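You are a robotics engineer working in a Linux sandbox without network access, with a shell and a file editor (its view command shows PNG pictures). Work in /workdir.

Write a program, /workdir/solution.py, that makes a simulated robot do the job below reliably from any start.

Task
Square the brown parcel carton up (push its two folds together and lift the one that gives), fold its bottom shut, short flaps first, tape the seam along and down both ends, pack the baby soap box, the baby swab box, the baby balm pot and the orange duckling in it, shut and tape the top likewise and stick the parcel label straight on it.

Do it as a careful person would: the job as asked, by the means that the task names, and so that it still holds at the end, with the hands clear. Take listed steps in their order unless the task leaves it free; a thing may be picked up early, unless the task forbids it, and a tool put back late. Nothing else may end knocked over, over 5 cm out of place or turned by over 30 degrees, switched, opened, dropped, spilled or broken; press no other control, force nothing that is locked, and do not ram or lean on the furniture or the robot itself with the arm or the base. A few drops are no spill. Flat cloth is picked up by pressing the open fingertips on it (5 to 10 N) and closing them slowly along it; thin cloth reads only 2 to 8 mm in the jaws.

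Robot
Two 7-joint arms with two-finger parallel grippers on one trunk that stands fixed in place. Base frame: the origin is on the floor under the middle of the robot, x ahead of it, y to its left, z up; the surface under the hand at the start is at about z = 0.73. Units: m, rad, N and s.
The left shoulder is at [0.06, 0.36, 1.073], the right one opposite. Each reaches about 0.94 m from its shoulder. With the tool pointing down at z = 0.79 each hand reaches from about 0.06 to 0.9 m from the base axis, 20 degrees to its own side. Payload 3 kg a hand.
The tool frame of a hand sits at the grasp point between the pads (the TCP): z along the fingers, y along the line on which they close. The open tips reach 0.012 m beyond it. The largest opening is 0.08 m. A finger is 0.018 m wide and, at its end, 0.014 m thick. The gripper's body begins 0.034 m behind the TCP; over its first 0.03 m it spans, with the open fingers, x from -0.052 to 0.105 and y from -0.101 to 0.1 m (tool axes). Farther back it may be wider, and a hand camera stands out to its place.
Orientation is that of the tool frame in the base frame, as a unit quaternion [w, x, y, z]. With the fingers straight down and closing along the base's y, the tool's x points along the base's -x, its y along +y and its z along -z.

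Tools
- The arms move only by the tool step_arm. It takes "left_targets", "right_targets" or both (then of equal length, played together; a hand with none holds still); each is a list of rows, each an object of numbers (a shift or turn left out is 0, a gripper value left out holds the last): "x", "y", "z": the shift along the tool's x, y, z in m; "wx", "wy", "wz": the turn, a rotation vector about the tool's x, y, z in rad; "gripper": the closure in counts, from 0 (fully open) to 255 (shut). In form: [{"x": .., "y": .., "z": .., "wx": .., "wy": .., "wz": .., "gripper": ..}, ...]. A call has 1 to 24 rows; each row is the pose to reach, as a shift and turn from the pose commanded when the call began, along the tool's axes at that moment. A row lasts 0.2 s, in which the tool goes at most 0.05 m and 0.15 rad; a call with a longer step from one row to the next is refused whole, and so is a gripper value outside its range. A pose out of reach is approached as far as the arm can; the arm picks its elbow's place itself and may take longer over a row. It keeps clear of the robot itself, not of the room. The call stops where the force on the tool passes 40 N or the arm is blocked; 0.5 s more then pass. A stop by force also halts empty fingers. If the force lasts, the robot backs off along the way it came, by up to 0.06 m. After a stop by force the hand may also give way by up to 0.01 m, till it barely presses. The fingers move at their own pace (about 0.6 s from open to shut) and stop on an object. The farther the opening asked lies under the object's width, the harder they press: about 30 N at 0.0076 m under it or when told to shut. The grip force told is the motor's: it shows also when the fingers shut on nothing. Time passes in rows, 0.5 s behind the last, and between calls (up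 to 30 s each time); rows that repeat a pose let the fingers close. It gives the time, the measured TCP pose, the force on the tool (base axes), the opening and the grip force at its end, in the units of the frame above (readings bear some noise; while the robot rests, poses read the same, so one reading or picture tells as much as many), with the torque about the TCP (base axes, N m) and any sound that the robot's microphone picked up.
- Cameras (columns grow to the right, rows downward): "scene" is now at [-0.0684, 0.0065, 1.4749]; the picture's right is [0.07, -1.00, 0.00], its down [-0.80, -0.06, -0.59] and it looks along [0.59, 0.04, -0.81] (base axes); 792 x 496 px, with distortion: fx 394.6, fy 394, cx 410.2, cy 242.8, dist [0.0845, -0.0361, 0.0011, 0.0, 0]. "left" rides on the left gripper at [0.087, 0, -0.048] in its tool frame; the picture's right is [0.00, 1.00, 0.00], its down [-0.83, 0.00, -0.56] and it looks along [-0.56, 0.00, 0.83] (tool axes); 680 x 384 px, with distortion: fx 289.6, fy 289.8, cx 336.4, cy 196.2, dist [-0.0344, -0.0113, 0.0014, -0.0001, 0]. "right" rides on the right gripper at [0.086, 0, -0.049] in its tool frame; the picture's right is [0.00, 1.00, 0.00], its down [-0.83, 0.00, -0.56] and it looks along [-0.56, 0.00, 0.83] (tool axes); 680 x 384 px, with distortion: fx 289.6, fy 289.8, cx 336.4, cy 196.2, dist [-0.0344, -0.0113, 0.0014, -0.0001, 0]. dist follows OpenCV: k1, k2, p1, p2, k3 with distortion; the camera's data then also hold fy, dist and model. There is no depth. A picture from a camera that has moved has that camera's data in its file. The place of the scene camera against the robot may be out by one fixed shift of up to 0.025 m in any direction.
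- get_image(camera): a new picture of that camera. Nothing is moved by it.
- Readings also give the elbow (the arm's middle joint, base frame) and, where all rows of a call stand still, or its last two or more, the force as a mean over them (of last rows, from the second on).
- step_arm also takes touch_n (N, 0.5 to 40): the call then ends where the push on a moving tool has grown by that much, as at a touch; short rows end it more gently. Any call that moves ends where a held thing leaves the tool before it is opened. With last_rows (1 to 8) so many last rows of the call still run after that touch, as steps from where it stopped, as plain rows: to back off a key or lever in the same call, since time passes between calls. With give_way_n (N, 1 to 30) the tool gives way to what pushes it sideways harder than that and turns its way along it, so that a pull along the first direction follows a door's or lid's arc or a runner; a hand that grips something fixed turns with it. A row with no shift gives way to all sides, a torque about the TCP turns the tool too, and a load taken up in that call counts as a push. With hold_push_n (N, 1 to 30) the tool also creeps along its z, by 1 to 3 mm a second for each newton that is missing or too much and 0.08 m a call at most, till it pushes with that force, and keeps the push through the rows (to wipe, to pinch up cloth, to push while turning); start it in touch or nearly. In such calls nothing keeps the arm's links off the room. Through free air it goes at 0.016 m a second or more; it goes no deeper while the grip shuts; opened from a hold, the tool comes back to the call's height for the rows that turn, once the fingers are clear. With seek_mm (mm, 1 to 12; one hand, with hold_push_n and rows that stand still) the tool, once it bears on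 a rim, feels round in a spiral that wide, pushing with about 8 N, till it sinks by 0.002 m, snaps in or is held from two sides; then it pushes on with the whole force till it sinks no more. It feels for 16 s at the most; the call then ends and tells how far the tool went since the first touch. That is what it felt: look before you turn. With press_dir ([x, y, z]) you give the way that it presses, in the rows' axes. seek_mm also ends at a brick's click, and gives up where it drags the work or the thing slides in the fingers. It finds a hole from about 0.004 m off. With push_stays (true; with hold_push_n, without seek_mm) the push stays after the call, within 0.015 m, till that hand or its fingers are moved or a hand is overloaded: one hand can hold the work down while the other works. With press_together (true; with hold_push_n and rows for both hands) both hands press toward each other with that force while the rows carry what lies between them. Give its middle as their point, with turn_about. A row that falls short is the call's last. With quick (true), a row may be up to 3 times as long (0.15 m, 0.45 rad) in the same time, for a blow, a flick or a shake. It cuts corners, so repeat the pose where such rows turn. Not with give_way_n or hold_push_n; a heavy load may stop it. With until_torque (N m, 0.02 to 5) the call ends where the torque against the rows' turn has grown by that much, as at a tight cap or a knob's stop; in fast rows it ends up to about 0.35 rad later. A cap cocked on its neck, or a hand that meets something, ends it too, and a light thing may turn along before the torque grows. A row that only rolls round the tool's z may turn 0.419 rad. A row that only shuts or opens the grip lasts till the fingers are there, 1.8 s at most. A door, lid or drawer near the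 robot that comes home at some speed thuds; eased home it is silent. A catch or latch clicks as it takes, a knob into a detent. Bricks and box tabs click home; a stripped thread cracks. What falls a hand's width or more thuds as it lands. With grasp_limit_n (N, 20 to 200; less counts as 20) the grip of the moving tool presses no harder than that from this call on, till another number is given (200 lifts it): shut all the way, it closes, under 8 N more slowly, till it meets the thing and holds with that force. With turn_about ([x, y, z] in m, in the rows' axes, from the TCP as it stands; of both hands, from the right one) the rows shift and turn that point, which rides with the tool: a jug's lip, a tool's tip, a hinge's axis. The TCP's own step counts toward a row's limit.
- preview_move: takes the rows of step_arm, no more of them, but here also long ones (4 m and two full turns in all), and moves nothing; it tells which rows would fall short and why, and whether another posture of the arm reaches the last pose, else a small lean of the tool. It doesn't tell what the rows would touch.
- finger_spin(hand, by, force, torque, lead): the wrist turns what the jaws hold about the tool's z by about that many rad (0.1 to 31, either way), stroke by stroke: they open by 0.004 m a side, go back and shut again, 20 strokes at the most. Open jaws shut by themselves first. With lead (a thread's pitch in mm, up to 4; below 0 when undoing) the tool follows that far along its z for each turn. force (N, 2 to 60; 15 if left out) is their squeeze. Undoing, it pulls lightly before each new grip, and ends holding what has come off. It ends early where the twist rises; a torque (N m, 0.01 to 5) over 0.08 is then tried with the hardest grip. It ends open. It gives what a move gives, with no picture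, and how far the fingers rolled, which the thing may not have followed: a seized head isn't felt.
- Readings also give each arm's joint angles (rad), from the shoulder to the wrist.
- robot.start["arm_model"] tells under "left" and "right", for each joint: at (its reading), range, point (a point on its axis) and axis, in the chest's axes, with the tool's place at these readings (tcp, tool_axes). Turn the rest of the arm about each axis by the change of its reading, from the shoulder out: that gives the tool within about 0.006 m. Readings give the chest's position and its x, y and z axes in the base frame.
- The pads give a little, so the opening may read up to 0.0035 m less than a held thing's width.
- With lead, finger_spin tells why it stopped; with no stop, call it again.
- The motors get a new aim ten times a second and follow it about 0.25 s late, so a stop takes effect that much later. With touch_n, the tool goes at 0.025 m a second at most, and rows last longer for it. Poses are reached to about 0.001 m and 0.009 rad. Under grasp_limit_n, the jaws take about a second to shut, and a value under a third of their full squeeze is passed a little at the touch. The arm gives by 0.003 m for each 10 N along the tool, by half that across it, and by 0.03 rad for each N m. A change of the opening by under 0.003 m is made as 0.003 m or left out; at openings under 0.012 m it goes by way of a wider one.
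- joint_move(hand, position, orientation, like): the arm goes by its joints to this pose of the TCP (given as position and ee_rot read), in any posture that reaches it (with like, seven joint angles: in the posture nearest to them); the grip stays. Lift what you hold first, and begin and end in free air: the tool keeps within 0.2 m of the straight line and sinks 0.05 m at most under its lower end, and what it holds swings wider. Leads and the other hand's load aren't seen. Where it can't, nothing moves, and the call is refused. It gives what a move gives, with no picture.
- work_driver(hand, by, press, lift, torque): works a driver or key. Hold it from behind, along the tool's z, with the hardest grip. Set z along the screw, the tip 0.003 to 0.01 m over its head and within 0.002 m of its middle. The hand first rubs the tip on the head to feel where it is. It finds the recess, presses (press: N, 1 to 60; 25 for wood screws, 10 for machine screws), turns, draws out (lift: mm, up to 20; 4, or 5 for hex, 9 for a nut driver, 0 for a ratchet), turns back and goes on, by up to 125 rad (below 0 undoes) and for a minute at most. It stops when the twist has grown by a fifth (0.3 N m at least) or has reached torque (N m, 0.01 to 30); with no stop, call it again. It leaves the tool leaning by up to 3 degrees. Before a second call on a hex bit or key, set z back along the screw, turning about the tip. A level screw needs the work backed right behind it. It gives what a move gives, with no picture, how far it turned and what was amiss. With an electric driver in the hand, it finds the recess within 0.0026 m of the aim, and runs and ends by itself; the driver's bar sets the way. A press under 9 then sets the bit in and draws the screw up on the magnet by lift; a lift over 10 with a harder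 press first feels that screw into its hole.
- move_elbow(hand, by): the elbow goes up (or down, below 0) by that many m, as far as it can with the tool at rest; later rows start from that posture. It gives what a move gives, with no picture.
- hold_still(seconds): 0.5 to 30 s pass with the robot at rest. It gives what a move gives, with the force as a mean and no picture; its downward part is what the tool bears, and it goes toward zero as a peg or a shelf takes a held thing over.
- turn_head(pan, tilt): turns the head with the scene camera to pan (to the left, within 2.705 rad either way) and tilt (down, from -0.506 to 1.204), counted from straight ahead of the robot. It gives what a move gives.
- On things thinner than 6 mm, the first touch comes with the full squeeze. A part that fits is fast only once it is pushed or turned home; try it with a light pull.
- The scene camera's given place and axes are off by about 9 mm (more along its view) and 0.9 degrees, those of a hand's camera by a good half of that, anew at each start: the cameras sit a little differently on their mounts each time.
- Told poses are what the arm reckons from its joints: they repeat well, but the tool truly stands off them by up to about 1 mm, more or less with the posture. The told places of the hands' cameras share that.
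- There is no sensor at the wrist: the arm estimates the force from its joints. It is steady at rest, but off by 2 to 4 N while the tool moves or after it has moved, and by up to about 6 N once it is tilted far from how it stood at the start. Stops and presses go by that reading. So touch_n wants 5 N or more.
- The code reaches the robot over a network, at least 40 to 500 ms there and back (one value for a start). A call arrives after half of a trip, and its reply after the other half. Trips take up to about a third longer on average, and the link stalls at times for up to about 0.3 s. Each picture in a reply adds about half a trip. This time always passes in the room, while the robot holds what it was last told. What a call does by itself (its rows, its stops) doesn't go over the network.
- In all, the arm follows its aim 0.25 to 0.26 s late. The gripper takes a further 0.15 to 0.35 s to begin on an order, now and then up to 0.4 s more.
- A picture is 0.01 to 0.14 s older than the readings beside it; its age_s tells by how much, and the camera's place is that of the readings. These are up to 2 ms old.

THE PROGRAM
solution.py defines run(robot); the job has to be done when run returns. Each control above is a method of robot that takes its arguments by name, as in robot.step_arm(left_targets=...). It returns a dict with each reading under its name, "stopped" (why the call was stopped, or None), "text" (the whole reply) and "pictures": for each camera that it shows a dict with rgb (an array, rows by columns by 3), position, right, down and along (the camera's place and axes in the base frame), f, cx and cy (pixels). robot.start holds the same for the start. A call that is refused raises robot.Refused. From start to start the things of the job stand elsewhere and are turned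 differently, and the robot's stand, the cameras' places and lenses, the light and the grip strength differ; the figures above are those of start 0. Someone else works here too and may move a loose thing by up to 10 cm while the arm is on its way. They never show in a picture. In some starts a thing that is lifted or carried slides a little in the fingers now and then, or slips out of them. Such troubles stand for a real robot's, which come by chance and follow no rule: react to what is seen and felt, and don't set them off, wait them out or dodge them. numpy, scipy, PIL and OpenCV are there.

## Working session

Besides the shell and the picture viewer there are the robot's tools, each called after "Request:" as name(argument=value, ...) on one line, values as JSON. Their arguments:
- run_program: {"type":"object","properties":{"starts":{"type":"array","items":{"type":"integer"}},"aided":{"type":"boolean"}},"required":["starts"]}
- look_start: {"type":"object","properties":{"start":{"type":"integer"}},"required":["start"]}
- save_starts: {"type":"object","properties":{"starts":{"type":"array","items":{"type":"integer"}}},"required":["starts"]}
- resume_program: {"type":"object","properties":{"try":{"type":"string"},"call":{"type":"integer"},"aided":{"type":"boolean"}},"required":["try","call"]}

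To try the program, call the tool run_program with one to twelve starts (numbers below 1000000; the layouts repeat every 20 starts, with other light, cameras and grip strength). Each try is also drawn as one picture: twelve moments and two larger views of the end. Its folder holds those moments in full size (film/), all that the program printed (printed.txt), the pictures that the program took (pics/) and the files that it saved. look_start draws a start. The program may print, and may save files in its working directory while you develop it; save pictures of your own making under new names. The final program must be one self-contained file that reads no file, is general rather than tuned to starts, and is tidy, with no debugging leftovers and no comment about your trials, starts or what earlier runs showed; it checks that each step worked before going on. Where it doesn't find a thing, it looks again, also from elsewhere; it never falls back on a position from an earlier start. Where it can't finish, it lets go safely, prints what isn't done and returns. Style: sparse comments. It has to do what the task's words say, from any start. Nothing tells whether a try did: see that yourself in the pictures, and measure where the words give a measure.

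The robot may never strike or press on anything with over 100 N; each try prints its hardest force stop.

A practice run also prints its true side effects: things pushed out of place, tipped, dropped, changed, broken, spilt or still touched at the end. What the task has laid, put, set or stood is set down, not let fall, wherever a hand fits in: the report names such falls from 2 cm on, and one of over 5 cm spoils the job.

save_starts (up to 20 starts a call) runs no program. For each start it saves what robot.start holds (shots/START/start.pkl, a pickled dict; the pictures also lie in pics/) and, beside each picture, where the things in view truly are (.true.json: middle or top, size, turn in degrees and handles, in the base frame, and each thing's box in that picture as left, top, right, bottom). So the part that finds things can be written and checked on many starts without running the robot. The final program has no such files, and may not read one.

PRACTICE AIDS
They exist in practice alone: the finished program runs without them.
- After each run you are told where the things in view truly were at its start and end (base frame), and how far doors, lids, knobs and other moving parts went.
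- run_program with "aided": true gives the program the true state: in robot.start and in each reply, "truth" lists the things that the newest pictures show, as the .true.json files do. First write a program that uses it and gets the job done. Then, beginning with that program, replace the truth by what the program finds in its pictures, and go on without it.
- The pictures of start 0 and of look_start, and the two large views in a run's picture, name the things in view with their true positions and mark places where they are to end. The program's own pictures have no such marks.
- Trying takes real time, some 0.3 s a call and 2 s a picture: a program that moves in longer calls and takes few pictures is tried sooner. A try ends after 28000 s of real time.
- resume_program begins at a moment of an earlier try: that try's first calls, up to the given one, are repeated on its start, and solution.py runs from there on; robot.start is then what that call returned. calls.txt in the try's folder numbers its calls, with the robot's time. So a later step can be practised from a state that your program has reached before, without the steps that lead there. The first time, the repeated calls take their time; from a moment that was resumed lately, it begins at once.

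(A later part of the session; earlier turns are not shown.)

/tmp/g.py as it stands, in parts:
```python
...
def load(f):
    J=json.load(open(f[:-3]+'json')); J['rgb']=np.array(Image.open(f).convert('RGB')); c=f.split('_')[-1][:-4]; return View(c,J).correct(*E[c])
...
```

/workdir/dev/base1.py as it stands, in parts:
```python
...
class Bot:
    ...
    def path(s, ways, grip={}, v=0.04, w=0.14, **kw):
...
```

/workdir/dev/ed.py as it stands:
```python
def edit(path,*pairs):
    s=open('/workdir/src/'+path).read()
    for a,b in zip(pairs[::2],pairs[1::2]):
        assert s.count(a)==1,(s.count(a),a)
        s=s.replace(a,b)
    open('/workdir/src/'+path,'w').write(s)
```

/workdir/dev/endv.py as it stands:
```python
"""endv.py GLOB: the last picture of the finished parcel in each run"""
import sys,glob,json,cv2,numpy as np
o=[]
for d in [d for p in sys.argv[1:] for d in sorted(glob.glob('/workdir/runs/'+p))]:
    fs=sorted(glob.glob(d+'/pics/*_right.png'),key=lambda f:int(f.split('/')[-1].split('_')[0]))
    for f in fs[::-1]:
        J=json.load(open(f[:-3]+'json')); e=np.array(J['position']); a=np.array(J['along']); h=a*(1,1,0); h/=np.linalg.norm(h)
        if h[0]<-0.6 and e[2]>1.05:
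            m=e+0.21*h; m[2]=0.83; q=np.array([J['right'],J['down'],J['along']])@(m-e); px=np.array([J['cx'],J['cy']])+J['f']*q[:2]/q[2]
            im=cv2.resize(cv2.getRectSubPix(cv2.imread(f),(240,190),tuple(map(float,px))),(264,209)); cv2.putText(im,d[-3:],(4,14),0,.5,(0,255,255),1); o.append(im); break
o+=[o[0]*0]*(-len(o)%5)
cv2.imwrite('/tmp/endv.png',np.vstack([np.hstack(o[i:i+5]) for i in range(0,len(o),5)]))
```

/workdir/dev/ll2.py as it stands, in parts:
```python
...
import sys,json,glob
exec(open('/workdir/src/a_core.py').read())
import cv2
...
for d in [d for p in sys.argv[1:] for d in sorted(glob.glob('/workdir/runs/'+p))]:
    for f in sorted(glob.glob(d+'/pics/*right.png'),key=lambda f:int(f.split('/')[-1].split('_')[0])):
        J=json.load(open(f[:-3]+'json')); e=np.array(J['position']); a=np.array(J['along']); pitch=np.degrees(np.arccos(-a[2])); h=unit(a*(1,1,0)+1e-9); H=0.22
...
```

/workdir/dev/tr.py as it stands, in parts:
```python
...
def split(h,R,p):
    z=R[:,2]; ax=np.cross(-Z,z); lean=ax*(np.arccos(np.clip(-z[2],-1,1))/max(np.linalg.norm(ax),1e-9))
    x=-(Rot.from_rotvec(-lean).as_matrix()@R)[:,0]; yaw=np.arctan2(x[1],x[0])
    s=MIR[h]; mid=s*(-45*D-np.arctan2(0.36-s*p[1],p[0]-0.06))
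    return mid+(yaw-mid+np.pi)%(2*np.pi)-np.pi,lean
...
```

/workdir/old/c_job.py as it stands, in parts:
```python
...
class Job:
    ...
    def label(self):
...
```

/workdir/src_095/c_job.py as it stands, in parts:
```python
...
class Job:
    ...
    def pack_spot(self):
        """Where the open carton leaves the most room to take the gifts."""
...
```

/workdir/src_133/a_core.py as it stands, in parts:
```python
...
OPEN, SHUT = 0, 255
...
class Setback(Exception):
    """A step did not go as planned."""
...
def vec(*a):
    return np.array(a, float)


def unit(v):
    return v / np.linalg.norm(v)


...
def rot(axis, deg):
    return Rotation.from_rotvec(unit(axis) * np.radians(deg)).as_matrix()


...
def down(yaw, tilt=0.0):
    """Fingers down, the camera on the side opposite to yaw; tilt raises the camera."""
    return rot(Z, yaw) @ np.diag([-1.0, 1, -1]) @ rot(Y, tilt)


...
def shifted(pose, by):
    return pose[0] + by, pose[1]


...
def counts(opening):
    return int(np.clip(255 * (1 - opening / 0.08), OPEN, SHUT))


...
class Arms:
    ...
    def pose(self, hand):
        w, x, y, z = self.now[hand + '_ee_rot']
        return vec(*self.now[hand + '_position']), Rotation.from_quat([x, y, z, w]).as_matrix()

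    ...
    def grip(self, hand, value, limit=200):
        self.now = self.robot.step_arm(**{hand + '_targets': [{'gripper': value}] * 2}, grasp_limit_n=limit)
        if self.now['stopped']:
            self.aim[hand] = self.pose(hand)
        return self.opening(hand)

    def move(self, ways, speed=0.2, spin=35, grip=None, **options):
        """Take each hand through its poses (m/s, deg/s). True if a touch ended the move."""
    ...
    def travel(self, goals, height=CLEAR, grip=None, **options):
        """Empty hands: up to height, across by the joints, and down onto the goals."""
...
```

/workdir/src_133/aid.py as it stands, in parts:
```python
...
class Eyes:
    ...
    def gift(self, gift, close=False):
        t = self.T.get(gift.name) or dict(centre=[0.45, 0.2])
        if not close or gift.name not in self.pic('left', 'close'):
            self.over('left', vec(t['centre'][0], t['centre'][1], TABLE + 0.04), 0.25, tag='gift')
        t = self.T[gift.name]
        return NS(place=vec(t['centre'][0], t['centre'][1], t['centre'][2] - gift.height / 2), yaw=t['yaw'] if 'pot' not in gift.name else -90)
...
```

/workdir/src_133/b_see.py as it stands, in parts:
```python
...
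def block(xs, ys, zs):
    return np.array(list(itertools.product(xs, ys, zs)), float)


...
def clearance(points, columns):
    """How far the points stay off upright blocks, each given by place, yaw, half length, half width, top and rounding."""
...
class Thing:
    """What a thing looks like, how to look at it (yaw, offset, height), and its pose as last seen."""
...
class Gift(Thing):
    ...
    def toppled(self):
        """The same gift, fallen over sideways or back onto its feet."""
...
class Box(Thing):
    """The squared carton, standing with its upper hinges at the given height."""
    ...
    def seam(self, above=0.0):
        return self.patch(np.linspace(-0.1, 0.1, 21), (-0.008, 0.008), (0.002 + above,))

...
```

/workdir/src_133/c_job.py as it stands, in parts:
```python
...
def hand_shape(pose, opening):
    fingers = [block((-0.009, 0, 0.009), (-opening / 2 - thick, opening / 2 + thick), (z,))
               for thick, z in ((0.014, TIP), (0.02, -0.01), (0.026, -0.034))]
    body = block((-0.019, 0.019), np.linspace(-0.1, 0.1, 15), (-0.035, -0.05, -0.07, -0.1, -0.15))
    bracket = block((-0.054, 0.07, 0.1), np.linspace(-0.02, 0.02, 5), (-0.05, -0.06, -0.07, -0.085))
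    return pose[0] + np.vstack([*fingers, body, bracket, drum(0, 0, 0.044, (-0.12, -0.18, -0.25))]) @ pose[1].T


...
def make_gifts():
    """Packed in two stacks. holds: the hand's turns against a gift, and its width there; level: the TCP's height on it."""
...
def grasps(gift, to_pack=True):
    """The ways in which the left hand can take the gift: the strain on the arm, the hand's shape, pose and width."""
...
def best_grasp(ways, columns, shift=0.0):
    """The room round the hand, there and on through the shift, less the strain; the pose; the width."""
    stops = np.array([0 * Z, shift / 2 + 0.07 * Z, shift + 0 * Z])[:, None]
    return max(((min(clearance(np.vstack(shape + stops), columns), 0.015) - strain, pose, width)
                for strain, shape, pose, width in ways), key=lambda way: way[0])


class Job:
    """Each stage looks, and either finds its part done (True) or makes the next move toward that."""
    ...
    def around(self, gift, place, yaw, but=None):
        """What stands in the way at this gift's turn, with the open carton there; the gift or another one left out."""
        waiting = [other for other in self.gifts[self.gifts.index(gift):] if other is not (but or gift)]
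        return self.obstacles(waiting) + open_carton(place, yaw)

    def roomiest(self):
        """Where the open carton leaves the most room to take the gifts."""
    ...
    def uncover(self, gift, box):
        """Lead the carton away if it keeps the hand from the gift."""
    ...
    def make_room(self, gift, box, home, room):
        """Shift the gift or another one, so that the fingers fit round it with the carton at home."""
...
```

```bash
cd /workdir && sed -n 23,70p src/c_job.py && sed -n '/    # Packing/,$p' src/c_job.py; ls runs/134_start250/pics | sort -n | tail -24 | tr '\n' ' '
```

```text
def hand_shape(pose, opening):
    fingers = [block((-0.009, 0, 0.009), (-opening / 2 - thick, opening / 2 + thick), (z,))
               for thick, z in ((0.014, TIP), (0.02, -0.01), (0.026, -0.034))]
    body = block((-0.019, 0.019), np.linspace(-0.1, 0.1, 15), (-0.035, -0.05, -0.07, -0.1, -0.15))
    bracket = block((-0.054, 0.07, 0.1), np.linspace(-0.02, 0.02, 5), (-0.05, -0.06, -0.07, -0.085))
    return pose[0] + np.vstack([*fingers, body, bracket, drum(0, 0, 0.044, (-0.12, -0.18, -0.25))]) @ pose[1].T


def open_carton(place, yaw):
    return [(place, yaw, 0.16, 0.075, TABLE + 0.165, 0), (place, yaw, 0.105, 0.126, TABLE + 0.17, 0)]


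def make_gifts():
    """Packed in two stacks. holds: the hand's turns against a gift, and its width there; level: the TCP's height on it."""
    duckling = (egg(vec(-0.0005, 0, 0.012), vec(0.026, 0.0196, 0.0145)), egg(vec(0.0125, 0, 0.034), 0.012),
                egg(vec(0.027, 0, 0.033), 0.004), egg(vec(-0.027, 0, 0.023), 0.005))
    return [Gift('baby soap box', [block((-0.04, 0.04), (-0.026, 0.026), (0, 0.032))], yellow, range(0, 180, 30),
                 holds={0: 0.052, -10: 0.055, 10: 0.055}, level=0.03, inset=0.004, tilt=28, side=-1, across=0.031),
            Gift('baby swab box', [block((-0.037, 0.037), (-0.024, 0.024), (0, 0.042))], teal, range(0, 180, 30),
                 holds={90: 0.074}, spare={0: 0.048}, level=0.04, inset=0.008, tilt=30, side=1, across=0.044),
            Gift('baby balm pot', [drum(0, 0, 0.0255, (0, 0.04))], pale, (), rounding=0.025,
                 holds=dict.fromkeys(range(0, 180, 15), 0.051), level=0.034, inset=0, tilt=24, side=-1, across=0.026),
            Gift('orange duckling', duckling, orange, range(0, 360, 45), rounding=0.019, roll=119,
                 holds={0: 0.04, -15: 0.041, 15: 0.041, -30: 0.044, 30: 0.044},
                 level=0.019, inset=0.001, tilt=25, side=1, across=0.04)]


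def grasps(gift, to_pack=True):
    """The ways in which the left hand can take the gift: the strain on the arm, the hand's shape, pose and width."""
    ways = []
    holds, tilts = (gift.holds, [gift.tilt]) if to_pack else ({**gift.holds, **gift.spare}, [0, gift.tilt])
    for (turn, width), half, tilt in itertools.product(holds.items(), (0, 180), tilts):
        yaw = gift.yaw + turn + half
        pose = gift.place + gift.inset * rot(Z, yaw) @ X + (TABLE + gift.foot(gift.pose) + gift.level) * Z, down(yaw, tilt)
        (_, reach, bend), nearest = posture('left', pose), posture('left', at_height(pose, 0.92))[1]
        roll = abs(wrist_roll('left', pose) + 45)
        strain = np.maximum(0, ((roll - 140) / 20, (reach - 0.69) / 0.02, (0.25 - nearest) / 0.03, -bend / 0.3)).sum()
        strain += 3 * sum(np.linalg.norm(p - pose[0]) < 0.006 and np.linalg.norm(R - pose[1]) < 0.2 for p, R in gift.blocked)
        ways.append((0.01 * strain + max(0, width - min(gift.holds.values())), hand_shape(pose, min(0.08, width + 0.012)), pose, width))
    return ways


def best_grasp(ways, columns, shift=0.0):
    """The room round the hand, there and on through the shift, less the strain; the pose; the width."""
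    stops = np.array([0 * Z, shift / 2 + 0.07 * Z, shift + 0 * Z])[:, None]
    return max(((min(clearance(np.vstack(shape + stops), columns), 0.015) - strain, pose, width)
                for strain, shape, pose, width in ways), key=lambda way: way[0])

    # Packing

    def around(self, gift, place, yaw, but=None):
        """What stands in the way at this gift's turn, with the open carton there; the gift or another one left out."""
        waiting = [other for other in self.gifts[self.gifts.index(gift):] if other is not (but or gift)]
        return self.obstacles(waiting) + open_carton(place, yaw)

    def roomiest(self):
        """Where the open carton leaves the most room to take the gifts."""
        ways = {gift: grasps(gift) for gift in self.gifts}
        spots = [p for p in block(np.arange(max(0.41, self.edge + 0.09), 0.53, 0.02), np.arange(-0.16, -0.3, -0.02), (0,))
                 if np.hypot(p[0] - 0.06, p[1] - 0.36) < 0.725 and np.hypot(p[0] - 0.06, p[1] + 0.36) > 0.39]
        return max(spots, key=lambda p: sum(best_grasp(ways[g], self.around(g, p, 90))[0] for g in self.gifts)
                   + 0.3 * min(0, clearance(p + block((-0.08, 0, 0.08), (0.11,), (0,)), [self.board]) - 0.01)
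                   - 0.01 * np.linalg.norm(p - self.spot))

    def inside(self, gift):
        box = self.upright
        view = self.eyes.look('left', box.place + (TABLE + 0.04) * Z, -45, 0.0, 0.32)
        room = view.silhouette(placed(box.pose, [block((-0.1, 0.1), (-0.07, 0.07), (0.03, 0.1))]))[0]
        size = view.silhouette(gift.model(box.pose[:3]))[0].sum()
        return np.sum(view.evidence(gift.colour)[room > 0] > 0) > 0.25 * size

    def pack(self, k):
        gift = self.gifts[k]
        if gift.lifted and self.inside(gift):
            return True
        box = self.find(self.upright)
        gift = self.gifts[k] = self.find(gift, gift.toppled()) if gift.lifted else self.find(gift)
        for other in self.gifts[k + 1:]:
            pose, share = other.match(gift.views, 0.12)
            other.pose = pose if share > FOUND else other.pose
        astray = np.linalg.norm(box.place - self.pack_spot) > 0.03 or abs(wrap(box.yaw + 90, 0, 180)) > 15
        home = (self.pack_spot, 90) if astray else (box.place, box.yaw)
        room, grasp, width = best_grasp(grasps(gift), self.around(gift, *home))
        if room < 0.002 and (self.uncover(gift, box) or self.make_room(gift, box, home, room)):
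            return False
        if astray:
            return self.lead(box, self.pack_spot)
        self.take(gift, grasp, width)
        gift.lifted = True
        n = box.toward(X)[1] * gift.side
        base = TABLE + (0.004, 0.008)[k % 2] + (self.gifts[k - 2].height if k > 1 else 0)
        place = box.place + (gift.across - gift.inset) * n + (base + gift.level) * Z, down(bearing(-n), gift.tilt)
        inner = shifted(place, -0.008 * n)
        self.arms.carry('left', at_height(inner, 0.97), 0.98, speed=0.15)
        self.eyes.confirm(box, 'left')
        self.move({'left': [at_height(inner, 0.87), shifted(place, 0.035 * Z)]}, speed=0.05)
        self.release(place)
        self.move({'left': [at_height(inner, 0.87), at_height(inner, 0.97)]}, speed=0.08)

    def uncover(self, gift, box):
        """Lead the carton away if it keeps the hand from the gift."""
        ways = grasps(gift, to_pack=False)

        def room(place):
            return best_grasp(ways, open_carton(place, 90))[0]

        spots = block(np.arange(max(0.41, self.edge + 0.09), 0.63, 0.02), np.arange(-0.16, -0.39, -0.02), (0,))
        spot = max(spots, key=lambda p: room(p) - 0.02 * np.linalg.norm(p - box.place))
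        if room(box.place) < min(0.002, room(spot) - 0.005):
            self.lead(box, spot)
            return True

    def make_room(self, gift, box, home, room):
        """Shift the gift or another one, so that the fingers fit round it with the carton at home."""
        plans = []
        for one in self.gifts[self.gifts.index(gift):]:
            pose, ways = one.pose, grasps(one, to_pack=False)
            columns = self.around(gift, box.place, box.yaw, but=one)
            for far, angle in itertools.product((0.015, 0.03, 0.06, 0.1, 0.15, 0.2), range(0, 360, 30)):
                shift = far * rot(Z, angle) @ X
                one.pose = pose + shift
                base = one.place + block(*np.outer((one.length, one.width), np.linspace(-1, 1, 7)), (0,)) @ rot(Z, one.yaw).T
                on_board = clearance(one.place[None], [self.board]) < -0.018
                on_table = clearance(base, [self.board]) > 0.015 and base[:, 0].min() > self.edge + 0.02
                if clearance(base, columns) > 0.003 and (on_board or on_table and one is gift):
                    free, *grasp = best_grasp(ways, columns, shift)
                    gain = best_grasp(grasps(gift), self.around(gift, *home))[0]
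                    plans.append((min(free, gain) - 0.02 * far, one, shift, *grasp))
            one.pose = pose
        gain, one, shift, grasp, width = max(plans, key=lambda plan: plan[0], default=[room] * 5)
        if gain > room + 0.002:
            self.take(one, grasp, width)
            self.set_down(shifted(self.taken_from, shift), 0.07)
            one.pose = one.pose + shift
            return True

    def take(self, gift, grasp, width):
        if clearance(hand_shape(grasp, width + 0.012), open_carton(self.upright.place, self.upright.yaw)) < -0.005:
            raise Setback('the %s lies too near the carton' % gift.name)
        self.travel({'left': shifted(grasp, 0.045 * Z)}, height=1.0, grip=counts(width + 0.012))
        before = gift.place
        pose, share = gift.match([self.eyes.snap('left')], 0.04)
        gift.pose = pose if share > FOUND else gift.pose
        if share < FOUND or np.linalg.norm(gift.place - before) > 0.006:
            raise Setback('the %s has been moved' % gift.name)
        grasp = shifted(grasp, gift.place - before)
        self.move({'left': shifted(grasp, 0.04 * Z)}, speed=0.03)
        if self.move({'left': grasp}, speed=0.025, touch_n=10):
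            gift.blocked.append(grasp)
            raise Setback('the hand met something at the ' + gift.name)
        if self.arms.grip('left', SHUT, limit=20) < width - 0.014:
            raise Setback('the %s is not in the hand' % gift.name)
        self.taken_from = grasp

    def set_down(self, pose, lift=0.22):
        self.arms.carry('left', shifted(pose, 0.025 * Z), pose[0][2] + lift, speed=0.08)
        self.release(pose)

    def release(self, pose):
        self.move({'left': shifted(pose, 0.0015 * Z)}, speed=0.02, touch_n=12)
        self.arms.grip('left', counts(self.arms.opening('left') + 0.012))
        self.taken_from = None
        self.move({'left': shifted(pose, 0.04 * Z)}, speed=0.05)

    # The label

    def stick(self):
        box = self.find(self.upright)
        u, n = box.toward(X)[0], box.toward(Y)[1]
        middle = box.rim + 0.002 * Z + 0.03 * n
        pose, share = search(lying_label(box.height + 0.002), (*middle[:2], box.yaw), self.label.spread, box.views, white,
                             0.01, 0.07, ())
        if share > FOUND:
            if abs(pose[2] - box.yaw) > 10:
                raise Setback('the label lies askew')
            return True
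        if self.bring(box, -15, vec(self.flip_spot[0], max(self.spot[1], self.gun_home[1] + 0.25), 0), 0.004):
            self.lay_label(middle, u)

    def lay_label(self, middle, u):
        """Peel the label off the feeder, lay its far end on, press that down, let go and dab the rest on."""
        label = self.find(self.label)
        ahead = rot(Z, label.yaw) @ X

        def pinch(point, way, pitch):
            return point, frame(way * cos(pitch) - Z * sin(pitch), np.cross(Z, way)) @ rot(Y, 30)

        def lay(x, z, pitch=57):
            return pinch(middle + x * u + z * Z, u, pitch)

        def press(x, z, across=0.0):
            return by_tips(middle + x * u + across * np.cross(Z, u) + (z + 0.0015) * Z, down(bearing(u) + 180, -12))

        def bare(view, x):
            return view.share(wood, middle + block((x - 0.01, x, x + 0.01), (-0.005, 0.005, 0.015), (0,)) @ frame(Z, u).T) > 0.6

        grasp = pinch(label.place - 0.049 * ahead + (TABLE + 0.079) * Z, ahead, 45)
        self.arms.rise(['left'], 1.0)
        self.arms.fly('left', at_height(shifted(grasp, -0.045 * ahead), 1.0), (1.2, 0.2, -0.9, 2.3, -1.5, 0.6, 0.3))
        self.move({'left': shifted(grasp, -0.045 * ahead)}, grip=150)
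        self.eyes.confirm(label, 'left')
        self.move({'left': grasp}, speed=0.05)
        for rise, value in ((0.005, 200), (0.012, 225), (0.017, SHUT)):
            with suppress(Slip):
                self.move({'left': shifted(grasp, rise * (Z + 0.4 * ahead))}, speed=0.01)
            self.arms.grip('left', value)
        self.move({'left': shifted(grasp, 0.085 * (Z - ahead))}, speed=0.03)
        way = [lay(-0.005, 0.11, 45), lay(-0.005, 0.08, 45), lay(-0.012, 0.07, 45), lay(-0.025, 0.05, 48),
               lay(-0.035, 0.035, 52), lay(-0.042, 0.022)]
        self.arms.carry('left', way[0], 1.0)
        self.eyes.confirm(self.upright, 'left')
        self.move({'left': way[1:]}, speed=0.025)
        for _ in range(3):
            view = self.eyes.snap('left')
            if bare(view, 0.03):
                raise Setback('the label is not in the hand')
            if bare(view, 0.09):
                break
            # It has sprung up and hides the carton's far end: lay it anew.
            self.move({'left': way[-2::-1]}, speed=0.025)
            self.move({'left': way[1:]}, speed=0.025)
        self.travel({'right': press(0.1, 0.06, -0.22)}, height=0.98, grip=counts(0.03))
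        self.move({'right': press(0.075, 0.04)}, speed=0.1)
        self.move({'right': [press(0.045, 0.01), press(0.045, -0.003)]}, speed=0.04)
        self.arms.grip('left', 200)
        self.move({'left': [lay(-0.055, 0.024), lay(-0.09, 0.04), lay(-0.11, 0.07)]}, speed=0.02)
        self.move({'left': shifted(lay(-0.11, 0.07), 0.25 * Y)})
        self.arms.rest('left')
        self.move({'right': [press(x, z) for x in np.linspace(0.045, -0.075, 8) for z in (0.006, -0.003, 0.006)]}, speed=0.03)
        self.arms.rest('right')
559_left.json 559_left.png 563_right.json 563_right.png 566_right.json 566_right.png 570_left.json 570_left.png 579_left.json 579_left.png 583_right.json 583_right.png 585_right.json 585_right.png 590_left.json 590_left.png 599_left.json 599_left.png 603_right.json 603_right.png 605_right.json 605_right.png 609_left.json 609_left.png 
```

```bash
cd /workdir && python3 dev/fin.py '134_*' && python3 dev/endv.py '134_*'
```

```text
(780, 1820, 3)
```

View /tmp/fin.png

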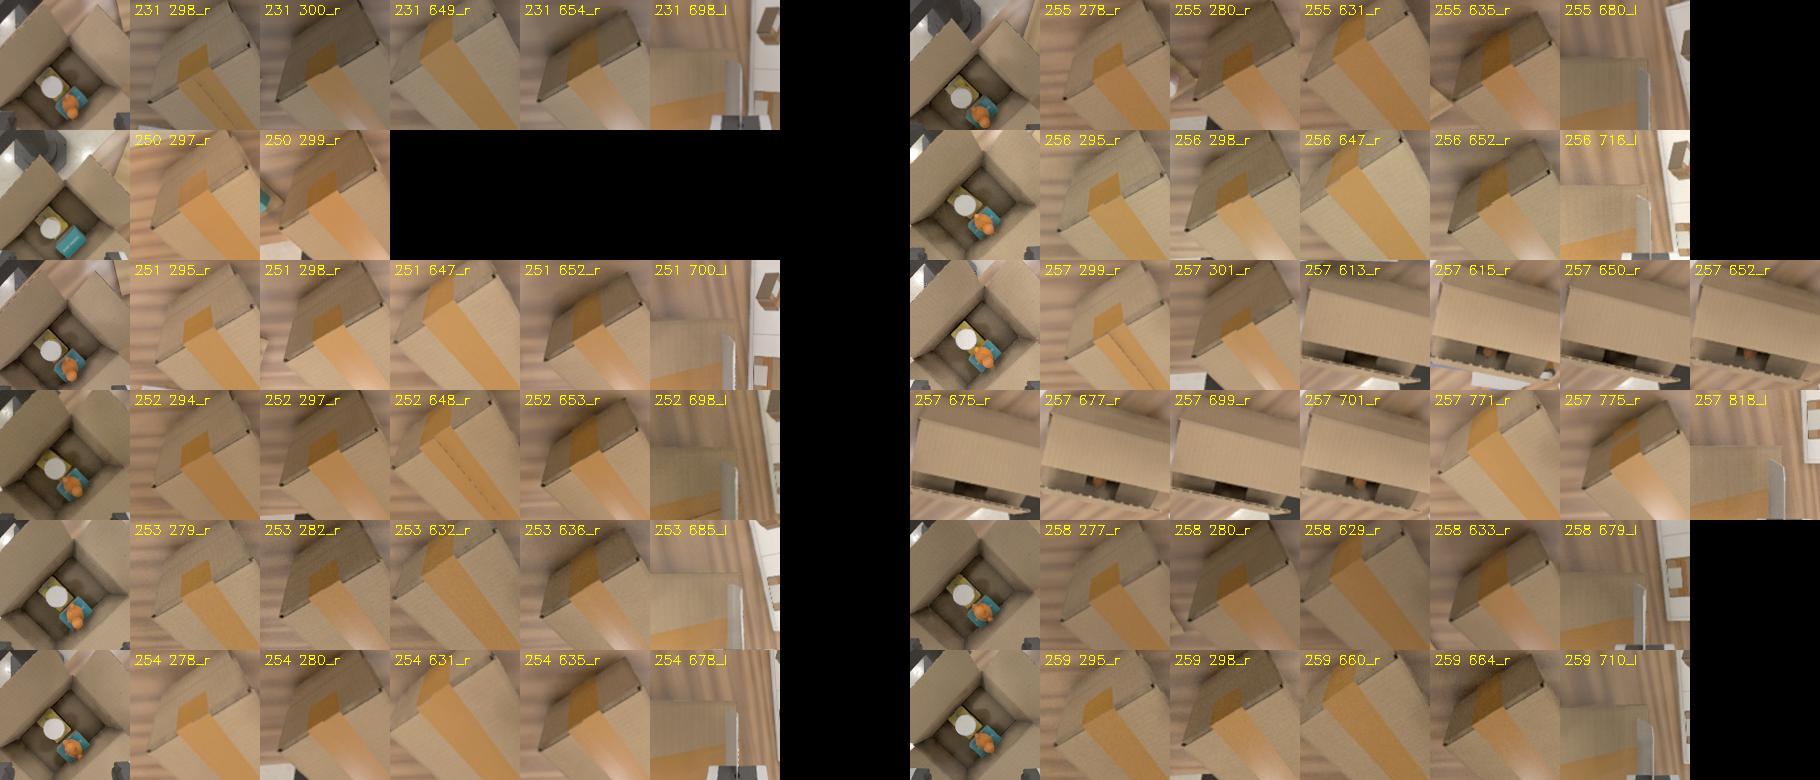

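View /tmp/endv.png

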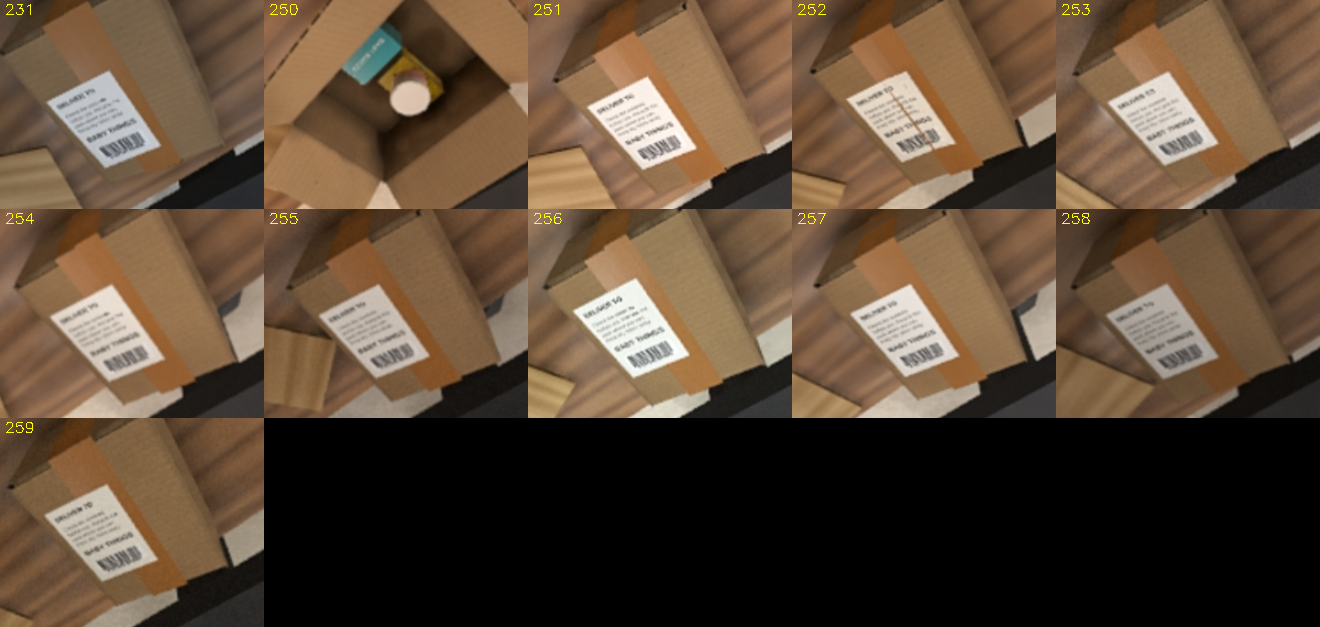

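```bash
cd /workdir && ls runs/134_start250/film | tr '\n' ' '; tail -42 runs/134_start250/calls.txt | tr '\n' ';'; python3 dev/mont.py /tmp/m.png 2 0.9 runs/134_start250/pics/609_left.png runs/134_start250/film/11_*.png; python3 -c "
import json;J=json.load(open('runs/134_start250/pics/609_left.json'));print(J)"; sed -n '/^class Gift/,/^class /p' src/b_see.py | head -60; sed -n '/^def clearance/,/^def /p' src/*.py
```

```text
00_0s.png 01_36s.png 02_85s.png 03_140s.png 04_198s.png 05_283s.png 06_394s.png 07_547s.png 08_715s.png 09_891s.png 10_1041s.png 11_1211s.png 517 1118.5 s hold_still;518 1121.9 s step_arm;519 1125.0 s joint_move;520 1129.0 s joint_move;521 1130.6 s step_arm;522 1130.8 s get_image;523 1132.8 s step_arm;524 1136.8 s joint_move;525 1139.9 s joint_move;526 1140.1 s get_image;527 1146.0 s joint_move;528 1146.2 s get_image;529 1150.6 s joint_move;530 1154.0 s joint_move;531 1155.5 s step_arm;532 1155.7 s get_image;533 1157.2 s step_arm;534 1159.4 s joint_move;535 1161.2 s step_arm;536 1162.4 s hold_still;537 1165.9 s step_arm;538 1168.2 s joint_move;539 1171.5 s joint_move;540 1173.1 s step_arm;541 1173.3 s get_image;542 1174.5 s step_arm;543 1177.8 s joint_move;544 1181.0 s joint_move;545 1181.2 s get_image;546 1187.1 s joint_move;547 1187.3 s get_image;548 1191.6 s joint_move;549 1194.9 s joint_move;550 1196.3 s step_arm;551 1196.5 s get_image;552 1198.2 s step_arm;553 1200.3 s joint_move;554 1202.2 s step_arm;555 1203.4 s hold_still;556 1206.9 s step_arm;557 1209.9 s joint_move;558 1211.1 s hold_still;{'position': [0.6331, 0.0968, 1.0588], 'right': [0.7085, 0.7057, -0.0009], 'down': [0.695, -0.6973, 0.1753], 'along': [0.123, -0.1248, -0.9845], 'f': 289.6, 'cx': 336.4, 'cy': 196.2, 'fy': 289.8, 'dist': [-0.0344, -0.0113, 0.0014, -0.0001, 0], 'model':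 'radial', 'age_s': 0.123}
class Gift(Thing):
    """It stands on the board, or beside it on the table."""

    def __init__(self, name, parts, colour, yaws, **packing):
        super().__init__(name, 'left', lambda pose: [part + self.foot(pose) * Z for part in placed(pose, parts)], colour,
                         (0.5, 0.15, 0), (0.02, 0.02, 30), 0.008, yaws, [(-45, 0.02, 0.3)])
        self.parts, self.packing = parts, packing
        self.length, self.width, self.height = abs(np.vstack(parts)).max(0)
        self.board, self.lifted, self.rounding, self.roll, self.spare, self.blocked = None, False, 0, 90, {}, []
        self.__dict__.update(packing)

    def toppled(self):
        """The same gift, fallen over sideways or back onto its feet."""
        parts = [part @ rot(X, self.roll).T for part in self.parts]
        low, high = np.vstack(parts).min(0), np.vstack(parts).max(0)
        holds = {0: high[1] - low[1]} if 0 in self.holds else self.holds
        return Gift(self.name, [part - (0, (low[1] + high[1]) / 2, low[2]) for part in parts], self.colour, range(0, 360, 30),
                    **dict(self.packing, holds=holds, spare={}, rounding=0, roll=-self.roll, board=self.board, lifted=True,
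                           pose=self.pose.copy()))

    def foot(self, pose):
        return BOARD if self.board is None or clearance(vec(*pose[:2], TABLE)[None], [self.board]) < 0 else 0.0

    def column(self):
        return self.place, self.yaw, self.length, self.width, TABLE + self.foot(self.pose) + self.height, self.rounding


class Gun(Thing):
def clearance(points, columns):
    """How far the points stay off upright blocks, each given by place, yaw, half length, half width, top and rounding."""
    gaps = [1.0]
    for place, yaw, length, width, top, rounding in columns:
        gap = outside(abs((points - place) @ rot(Z, yaw))[:, :2] - (length - rounding, width - rounding)) - rounding
        gaps.append(outside(np.c_[gap, points[:, 2] - top]).min())
    return min(gaps)


def outside(beyond):
```

View /tmp/m.png

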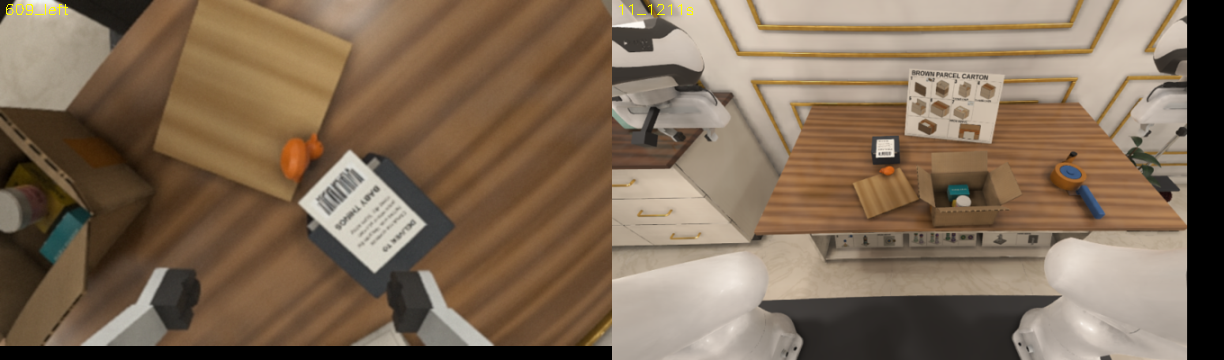

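```bash
cd /workdir && cat > dev/mc_fall.py <<'EOF'
"""mc_fall.py N: would the planner get a fallen gift free? (true clearance of the first grasp)"""
import sys,glob,pickle
exec(''.join(open('/workdir/src/'+f).read() for f in ('a_core.py','b_see.py','c_job.py')))
from multiprocessing import Pool
S={}
for f in sorted(glob.glob('/workdir/runs/*/state_10_*.pkl'))+sorted(glob.glob('/workdir/runs/*/state_1_*.pkl')):
    s=int(f.split('start')[1].split('/')[0])%20; st=pickle.load(open(f,'rb'))
    if 'board' in st['attrs'] and 'label' in st['poses']: S[s]=st
class Done(Exception): pass
def one(seed):
    rng=np.random.default_rng(seed); s=sorted(S)[seed%len(S)]; st=S[s]
    job=Job.__new__(Job); job.gifts=make_gifts(); job.upright=Box(0.1135); job.__dict__.update(st['attrs']); job.board=(*job.board,0)[:6]
    job.label=Thing('l','left',None,white,st['poses']['label'][:3],(1,1,1),0.01,(),[])
    G=[k for k in st['poses'] if k in('soap','swab','pot','duckling')] or [g.name for g in job.gifts]
    for g,k in zip(job.gifts,G): g.pose=np.array(st['poses'][k][:3]); g.board=job.board
    job.pack_spot=job.roomiest(); box=job.upright; box.pose[:3]=*job.pack_spot[:2],90
    k=int(rng.choice([0,1,2,3,3,3])); g=job.gifts[k]
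    if rng.random()<(0.8 if k==3 else 0.4): g=job.gifts[k]=g.toppled()
    while 1:
        p=job.label.place-0.06*rot(Z,job.label.yaw)@X+rng.normal(0,0.05,3)*(1,1,0); g.pose=vec(p[0],p[1],rng.uniform(0,360))
        base=g.place+block(*np.outer((g.length,g.width),np.linspace(-1,1,7)),(0,))@rot(Z,g.yaw).T*0.9
        cols=job.around(g,box.place,90)
        if clearance(base,cols[:1]+cols[2:-2])>0: break
    out=[]
    def take(gift,grasp,width):
        out.append(clearance(hand_shape(grasp,min(0.08,width+0.012)),job.around(g,box.place,box.yaw,but=gift))); job.taken_from=grasp
    job.take=take; job.set_down=lambda *a:None
    def lead(b,spot): b.pose[:2]=spot[:2]
    job.lead=lead
    for _ in range(4):
        room,grasp,width=best_grasp(grasps(g),job.around(g,job.pack_spot,90))
        if room<0.002 and (job.uncover(g,box) or job.make_room(g,box,(job.pack_spot,90),room)): continue
        box.pose[:2]=job.pack_spot[:2]; take(g,grasp,width); break
    return k,g.lifted,min(out,default=-1),len(out)
with Pool(4) as P: R=np.array(P.map(one,range(int(sys.argv[1]))))
for k in range(4):
    for t in (0,1):
        r=R[(R[:,0]==k)&(R[:,1]==t)]; print(k,t,len(r),'bad(<-3mm)',int((r[:,2]<-0.003).sum()),'worse(<-10)',int((r[:,2]<-0.01).sum()))
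EOF
python3 - <<'EOF'
import pickle,glob
st=pickle.load(open(sorted(glob.glob('/workdir/runs/125*/state_1_*.pkl'))[0],'rb')); print(st['poses'].keys(), st['attrs'].keys())
EOF
nproc; time python3 dev/mc_fall.py 160
```

```text
dict_keys(['flat', 'inverted', 'upright', 'gun', 'label', 'baby soap box', 'baby swab box', 'baby balm pot', 'orange duckling']) dict_keys(['armed', 'gun_fell', 'steps', 'edge', 'board', 'spot', 'tape_spot', 'flip_spot', 'gun_home', 'gun_park'])
2Traceback (most recent call last):
  File "/workdir/dev/mc_fall.py", line 7, in <module>
    s=int(f.split('start')[1].split('/')[0])%20; st=pickle.load(open(f,'rb'))
                                                    ~~~~~~~~~~~^^^^^^^^^^^^^^
EOFError: Ran out of input

real	0m0.516s
user	0m0.596s
sys	0m0.041s
```

```bash
cd /workdir && sed -i "s/^for f in sorted(glob.glob('\/workdir\/runs\/\*\/state_10_\*.pkl'))+sorted(glob.glob('\/workdir\/runs\/\*\/state_1_\*.pkl')):/for f in [f for f in sorted(glob.glob('\/workdir\/runs\/*\/state_1_*.pkl')) if open(f,'rb').read()]:/; s/Pool(4)/Pool(2)/" dev/mc_fall.py && time timeout 500 python3 dev/mc_fall.py 120
```

```text
0 0 17 bad(<-3mm) 6 worse(<-10) 2
0 1 6 bad(<-3mm) 1 worse(<-10) 0
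1 0 7 bad(<-3mm) 0 worse(<-10) 0
1 1 4 bad(<-3mm) 1 worse(<-10) 1
2 0 11 bad(<-3mm) 0 worse(<-10) 0
2 1 7 bad(<-3mm) 2 worse(<-10) 1
3 0 18 bad(<-3mm) 2 worse(<-10) 2
3 1 50 bad(<-3mm) 27 worse(<-10) 18
real	2m10.349s
user	4m9.273s
sys	0m0.146s
```

```bash
cd /workdir && cat > /tmp/e.py <<'EOF'
import sys; sys.path.insert(0,'/workdir/dev')
from ed import edit
edit('b_see.py', """        holds = {0: high[1] - low[1]} if 0 in self.holds else self.holds
""", """        widths = {turn: np.ptp(np.vstack(parts) @ rot(Z, turn) @ Y) for turn in range(0, 180, 15)}
        holds = {0: widths[0]} if 0 in self.holds else self.holds
        spare = {turn: width for turn, width in widths.items() if width < 0.07}
""", "holds=holds, spare={}, rounding=0, roll=-self.roll, board=self.board, lifted=True,\n                           pose=self.pose.copy()))",
"holds=holds, spare=spare, rounding=0, roll=-self.roll, board=self.board,\n                           lifted=True, pose=self.pose.copy()))")
edit('c_job.py', """        ways.append((0.01 * strain + max(0, width - min(gift.holds.values())), hand_shape(pose, min(0.08, width + 0.012)), pose, width))
""", """        askew = np.clip(width - min(gift.holds.values()), 0, 0.005)
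        ways.append((0.01 * strain + askew, hand_shape(pose, min(0.08, width + 0.012)), pose, width))
""")
EOF
python3 /tmp/e.py; python3 - <<'EOF'
exec(''.join(open('/workdir/src/'+f).read() for f in ('a_core.py','b_see.py','c_job.py')))
for g in make_gifts():
    t=g.toppled(); print(g.name,{k:round(v,3) for k,v in t.holds.items()},{k:round(v,3) for k,v in t.spare.items()}, round(t.height,3))
for tilt in (0,25,45): print(tilt, hand_shape((vec(0,0,0),down(0,tilt)),0.05)[:,2].min().round(3), (down(0,tilt)@vec(0.1,0,-0.05)).round(3), (down(0,tilt)@vec(-0.054,0,-0.05)).round(3))
EOF
time timeout 560 python3 dev/mc_fall.py 120
```

```text
baby soap box {0: np.float64(0.032)} {0: np.float64(0.032), 15: np.float64(0.052), 30: np.float64(0.068), 150: np.float64(0.068), 165: np.float64(0.052)} 0.052
baby swab box {90: 0.074} {0: np.float64(0.042), 15: np.float64(0.06), 165: np.float64(0.06)} 0.048
baby balm pot {0: np.float64(0.04)} {0: np.float64(0.04), 15: np.float64(0.052), 30: np.float64(0.06), 45: np.float64(0.064), 60: np.float64(0.064), 75: np.float64(0.06), 90: np.float64(0.051), 105: np.float64(0.06), 120: np.float64(0.064), 135: np.float64(0.064), 150: np.float64(0.06), 165: np.float64(0.052)} 0.051
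orange duckling {0: np.float64(0.047)} {0: np.float64(0.047), 15: np.float64(0.05), 30: np.float64(0.054), 45: np.float64(0.057), 60: np.float64(0.061), 75: np.float64(0.063), 90: np.float64(0.063), 105: np.float64(0.059), 120: np.float64(0.056), 135: np.float64(0.052), 150: np.float64(0.045), 165: np.float64(0.044)} 0.041
0 -0.012 [-0.1   0.    0.05] [0.054 0.    0.05 ]
25 -0.015 [-0.069  0.     0.088] [0.07  0.    0.022]
45 -0.015 [-0.035  0.     0.106] [ 0.074  0.    -0.003]
0 0 17 bad(<-3mm) 6 worse(<-10) 2
0 1 6 bad(<-3mm) 0 worse(<-10) 0
1 0 7 bad(<-3mm) 0 worse(<-10) 0
1 1 4 bad(<-3mm) 0 worse(<-10) 0
2 0 11 bad(<-3mm) 0 worse(<-10) 0
2 1 7 bad(<-3mm) 1 worse(<-10) 0
3 0 18 bad(<-3mm) 2 worse(<-10) 2
3 1 50 bad(<-3mm) 5 worse(<-10) 1
real	3m23.148s
user	6m27.613s
sys	0m0.185s
```

```bash
cd /workdir && cat > /tmp/e.py <<'EOF'
import sys; sys.path.insert(0,'/workdir/dev')
from ed import edit
edit('c_job.py', """    def take(self, gift, grasp, width):
""", """    def take(self, gift, grasp, width):
        def lower(height):
            if self.move({'left': shifted(grasp, height * Z)}, speed=0.025, touch_n=10):
                gift.blocked.append(grasp)
                raise Setback('the hand met something at the ' + gift.name)

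""", """        self.travel({'left': shifted(grasp, 0.045 * Z)}, height=1.0, grip=counts(width + 0.012))
""", """        self.travel({'left': shifted(grasp, 0.085 * Z)}, height=1.0, grip=counts(width + 0.012))
        lower(0.045)
""", """        if self.move({'left': grasp}, speed=0.025, touch_n=10):
            gift.blocked.append(grasp)
            raise Setback('the hand met something at the ' + gift.name)
        if self.arms.grip('left', SHUT, limit=20) < width - 0.014:
""", """        lower(0)
        if self.arms.grip('left', SHUT, limit=20) < min(width, *gift.holds.values()) - 0.014:
""")
EOF
python3 /tmp/e.py; python3 - <<'EOF'
import numpy as np
def rd(r):
    L=[l.split() for l in open('/workdir/runs/%s/calls.txt'%r) if l[0].isdigit()]
    t=np.array([float(l[1]) for l in L]); return [(l[3][0],round(d,1)) for l,d in zip(L,np.r_[0,np.diff(t)])]
for r in ('134_start251','134_start252','134_start258','118_start223'):
    R=rd(r)[-72:-24]; print(r,len(rd(r)),' '.join('%s%.1f'%x for x in R))
EOF
grep -n "suppress\|except" src/*.py | grep -v shadow; ls runs/134_start251; grep -i -c "force" runs/134_start251/printed.txt
```

```text
134_start251 685 j1.7 s0.7 g0.1 s0.8 j5.8 s0.7 g0.1 s1.4 j3.6 j2.8 s1.9 g0.0 s0.9 j3.1 s1.6 g0.2 s1.8 s1.1 s1.2 s1.4 s1.3 s1.2 s1.0 s4.6 s1.9 s4.1 g0.1 s5.0 g0.1 j3.9 s1.5 s2.9 s2.2 s1.8 s5.4 s2.0 s2.3 j3.6 s5.4 s5.3 s2.0 s1.8 j3.2 j2.9 s1.3 g0.0 s0.9 j5.7
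134_start252 684 j2.9 s1.6 j1.7 s0.8 g0.1 j5.8 s0.8 g0.0 j4.3 j2.9 s1.1 g0.1 s0.9 j2.6 s1.6 g0.0 s1.7 s1.2 s1.3 s1.4 s1.2 s1.2 s1.7 s4.6 s1.2 s3.3 g0.1 s5.0 g0.1 j4.0 s1.4 s3.0 s2.2 s1.8 s5.4 s2.7 s1.5 j3.7 s5.3 s5.4 s2.0 s1.7 j3.4 j2.9 s1.3 g0.0 s0.8 j5.8
134_start258 665 j3.0 s1.8 j1.9 s0.9 g0.2 j6.0 s0.8 g0.2 j4.5 j2.0 s1.3 g0.2 s1.1 j3.8 s1.7 g0.2 s2.0 s1.3 s1.7 s1.5 s1.3 s1.3 s1.5 s4.7 s1.5 s3.5 g0.2 s5.2 g0.2 j4.1 s1.7 s3.1 s2.3 s1.9 s5.5 s2.1 s1.7 j3.4 s5.5 s5.5 s2.1 s2.1 j3.5 j3.8 s1.6 g0.2 s1.0 j5.8
118_start223 716 j1.6 s0.8 g0.0 s0.8 j5.7 s0.8 g0.0 s1.2 j3.6 j2.0 s1.1 g0.1 s0.8 j3.0 s1.5 g0.0 s1.7 s1.2 s1.3 s1.4 s1.1 s1.2 s1.5 s4.6 s1.1 s3.4 g0.0 s5.0 g0.1 j3.9 s1.4 s3.0 s2.1 s1.8 s5.4 s1.9 s1.6 j3.5 s5.3 s5.4 s1.9 s1.8 j3.2 j2.8 s1.3 g0.0 s0.9 j5.7
src/a_core.py:3:from contextlib import contextmanager, suppress
src/a_core.py:217:            except NoWay:
src/a_core.py:231:        except self.robot.Refused as refusal:
src/a_core.py:242:        except Setback:
src/a_core.py:254:        except Setback as setback:
src/aid.py:4:np.set_printoptions(precision=4, suppress=True, linewidth=200)
src/c_job.py:104:            with suppress(Setback):
src/c_job.py:110:            with suppress(Setback):
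src/c_job.py:115:                with suppress(Setback):
src/c_job.py:118:        with suppress(Setback):
src/c_job.py:811:            with suppress(Slip):
src/d_run.py:9:        except Exception as setback:
calls.txt
film
film.png
pics
printed.txt
solution.py
0
```

```bash
cd /workdir && cat > dev/seam.py <<'EOF'
"""seam.py GLOBS: the seam as seen from the near end, bottom and top, last pass -> /tmp/seam.png"""
import sys,json,glob
exec(open('/workdir/src/a_core.py').read())
import cv2
o=[]
for d in [d for p in sys.argv[1:] for d in sorted(glob.glob('/workdir/runs/'+p))]:
    got={}
    for f in sorted(glob.glob(d+'/pics/*right.png'),key=lambda f:int(f.split('/')[-1].split('_')[0])):
        J=json.load(open(f[:-3]+'json')); e=np.array(J['position']); a=np.array(J['along']); pitch=np.degrees(np.arccos(-a[2])); h=unit(a*(1,1,0)+1e-9); H=0.22
        for rim in (0.9165,0.8435):
          if abs(e[2]-rim-H)<0.003 and abs(pitch-6-np.degrees(np.arctan2(0.14,H)))<1.5:
            m=e+0.14*h-H*Z; u=rot(Z,35)@h; n=np.cross(Z,u)
            if u[0]<0.7: continue
            y,x=np.meshgrid(np.arange(-0.035,0.035,0.0012),np.arange(-0.01,0.19,0.0012))
            P=m+y[...,None]*n+x[...,None]*u
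            q=(P-e)@np.array([J['right'],J['down'],J['along']]).T
            px=np.float32(np.array([J['cx'],J['cy']])+J['f']*q[...,:2]/q[...,2:])
            im=np.uint8(255*(cv2.remap(cv2.imread(f),px[...,0],px[...,1],cv2.INTER_CUBIC)/255.)**0.8)
            cv2.putText(im,'%s%s'%(d[-3:],'b' if rim>0.9 else 't'),(2,12),0,.42,(0,255,255),1); got[rim]=im
    o+=got.values()
C=min(28,len(o)); o+=[o[0]*0]*(-len(o)%C)
cv2.imwrite('/tmp/seam.png',np.vstack([np.hstack(o[i:i+C]) for i in range(0,len(o),C)]))
EOF
python3 dev/seam.py '118_*' '124_*' '133_*' '134_*'
```

```text
(no output)
```

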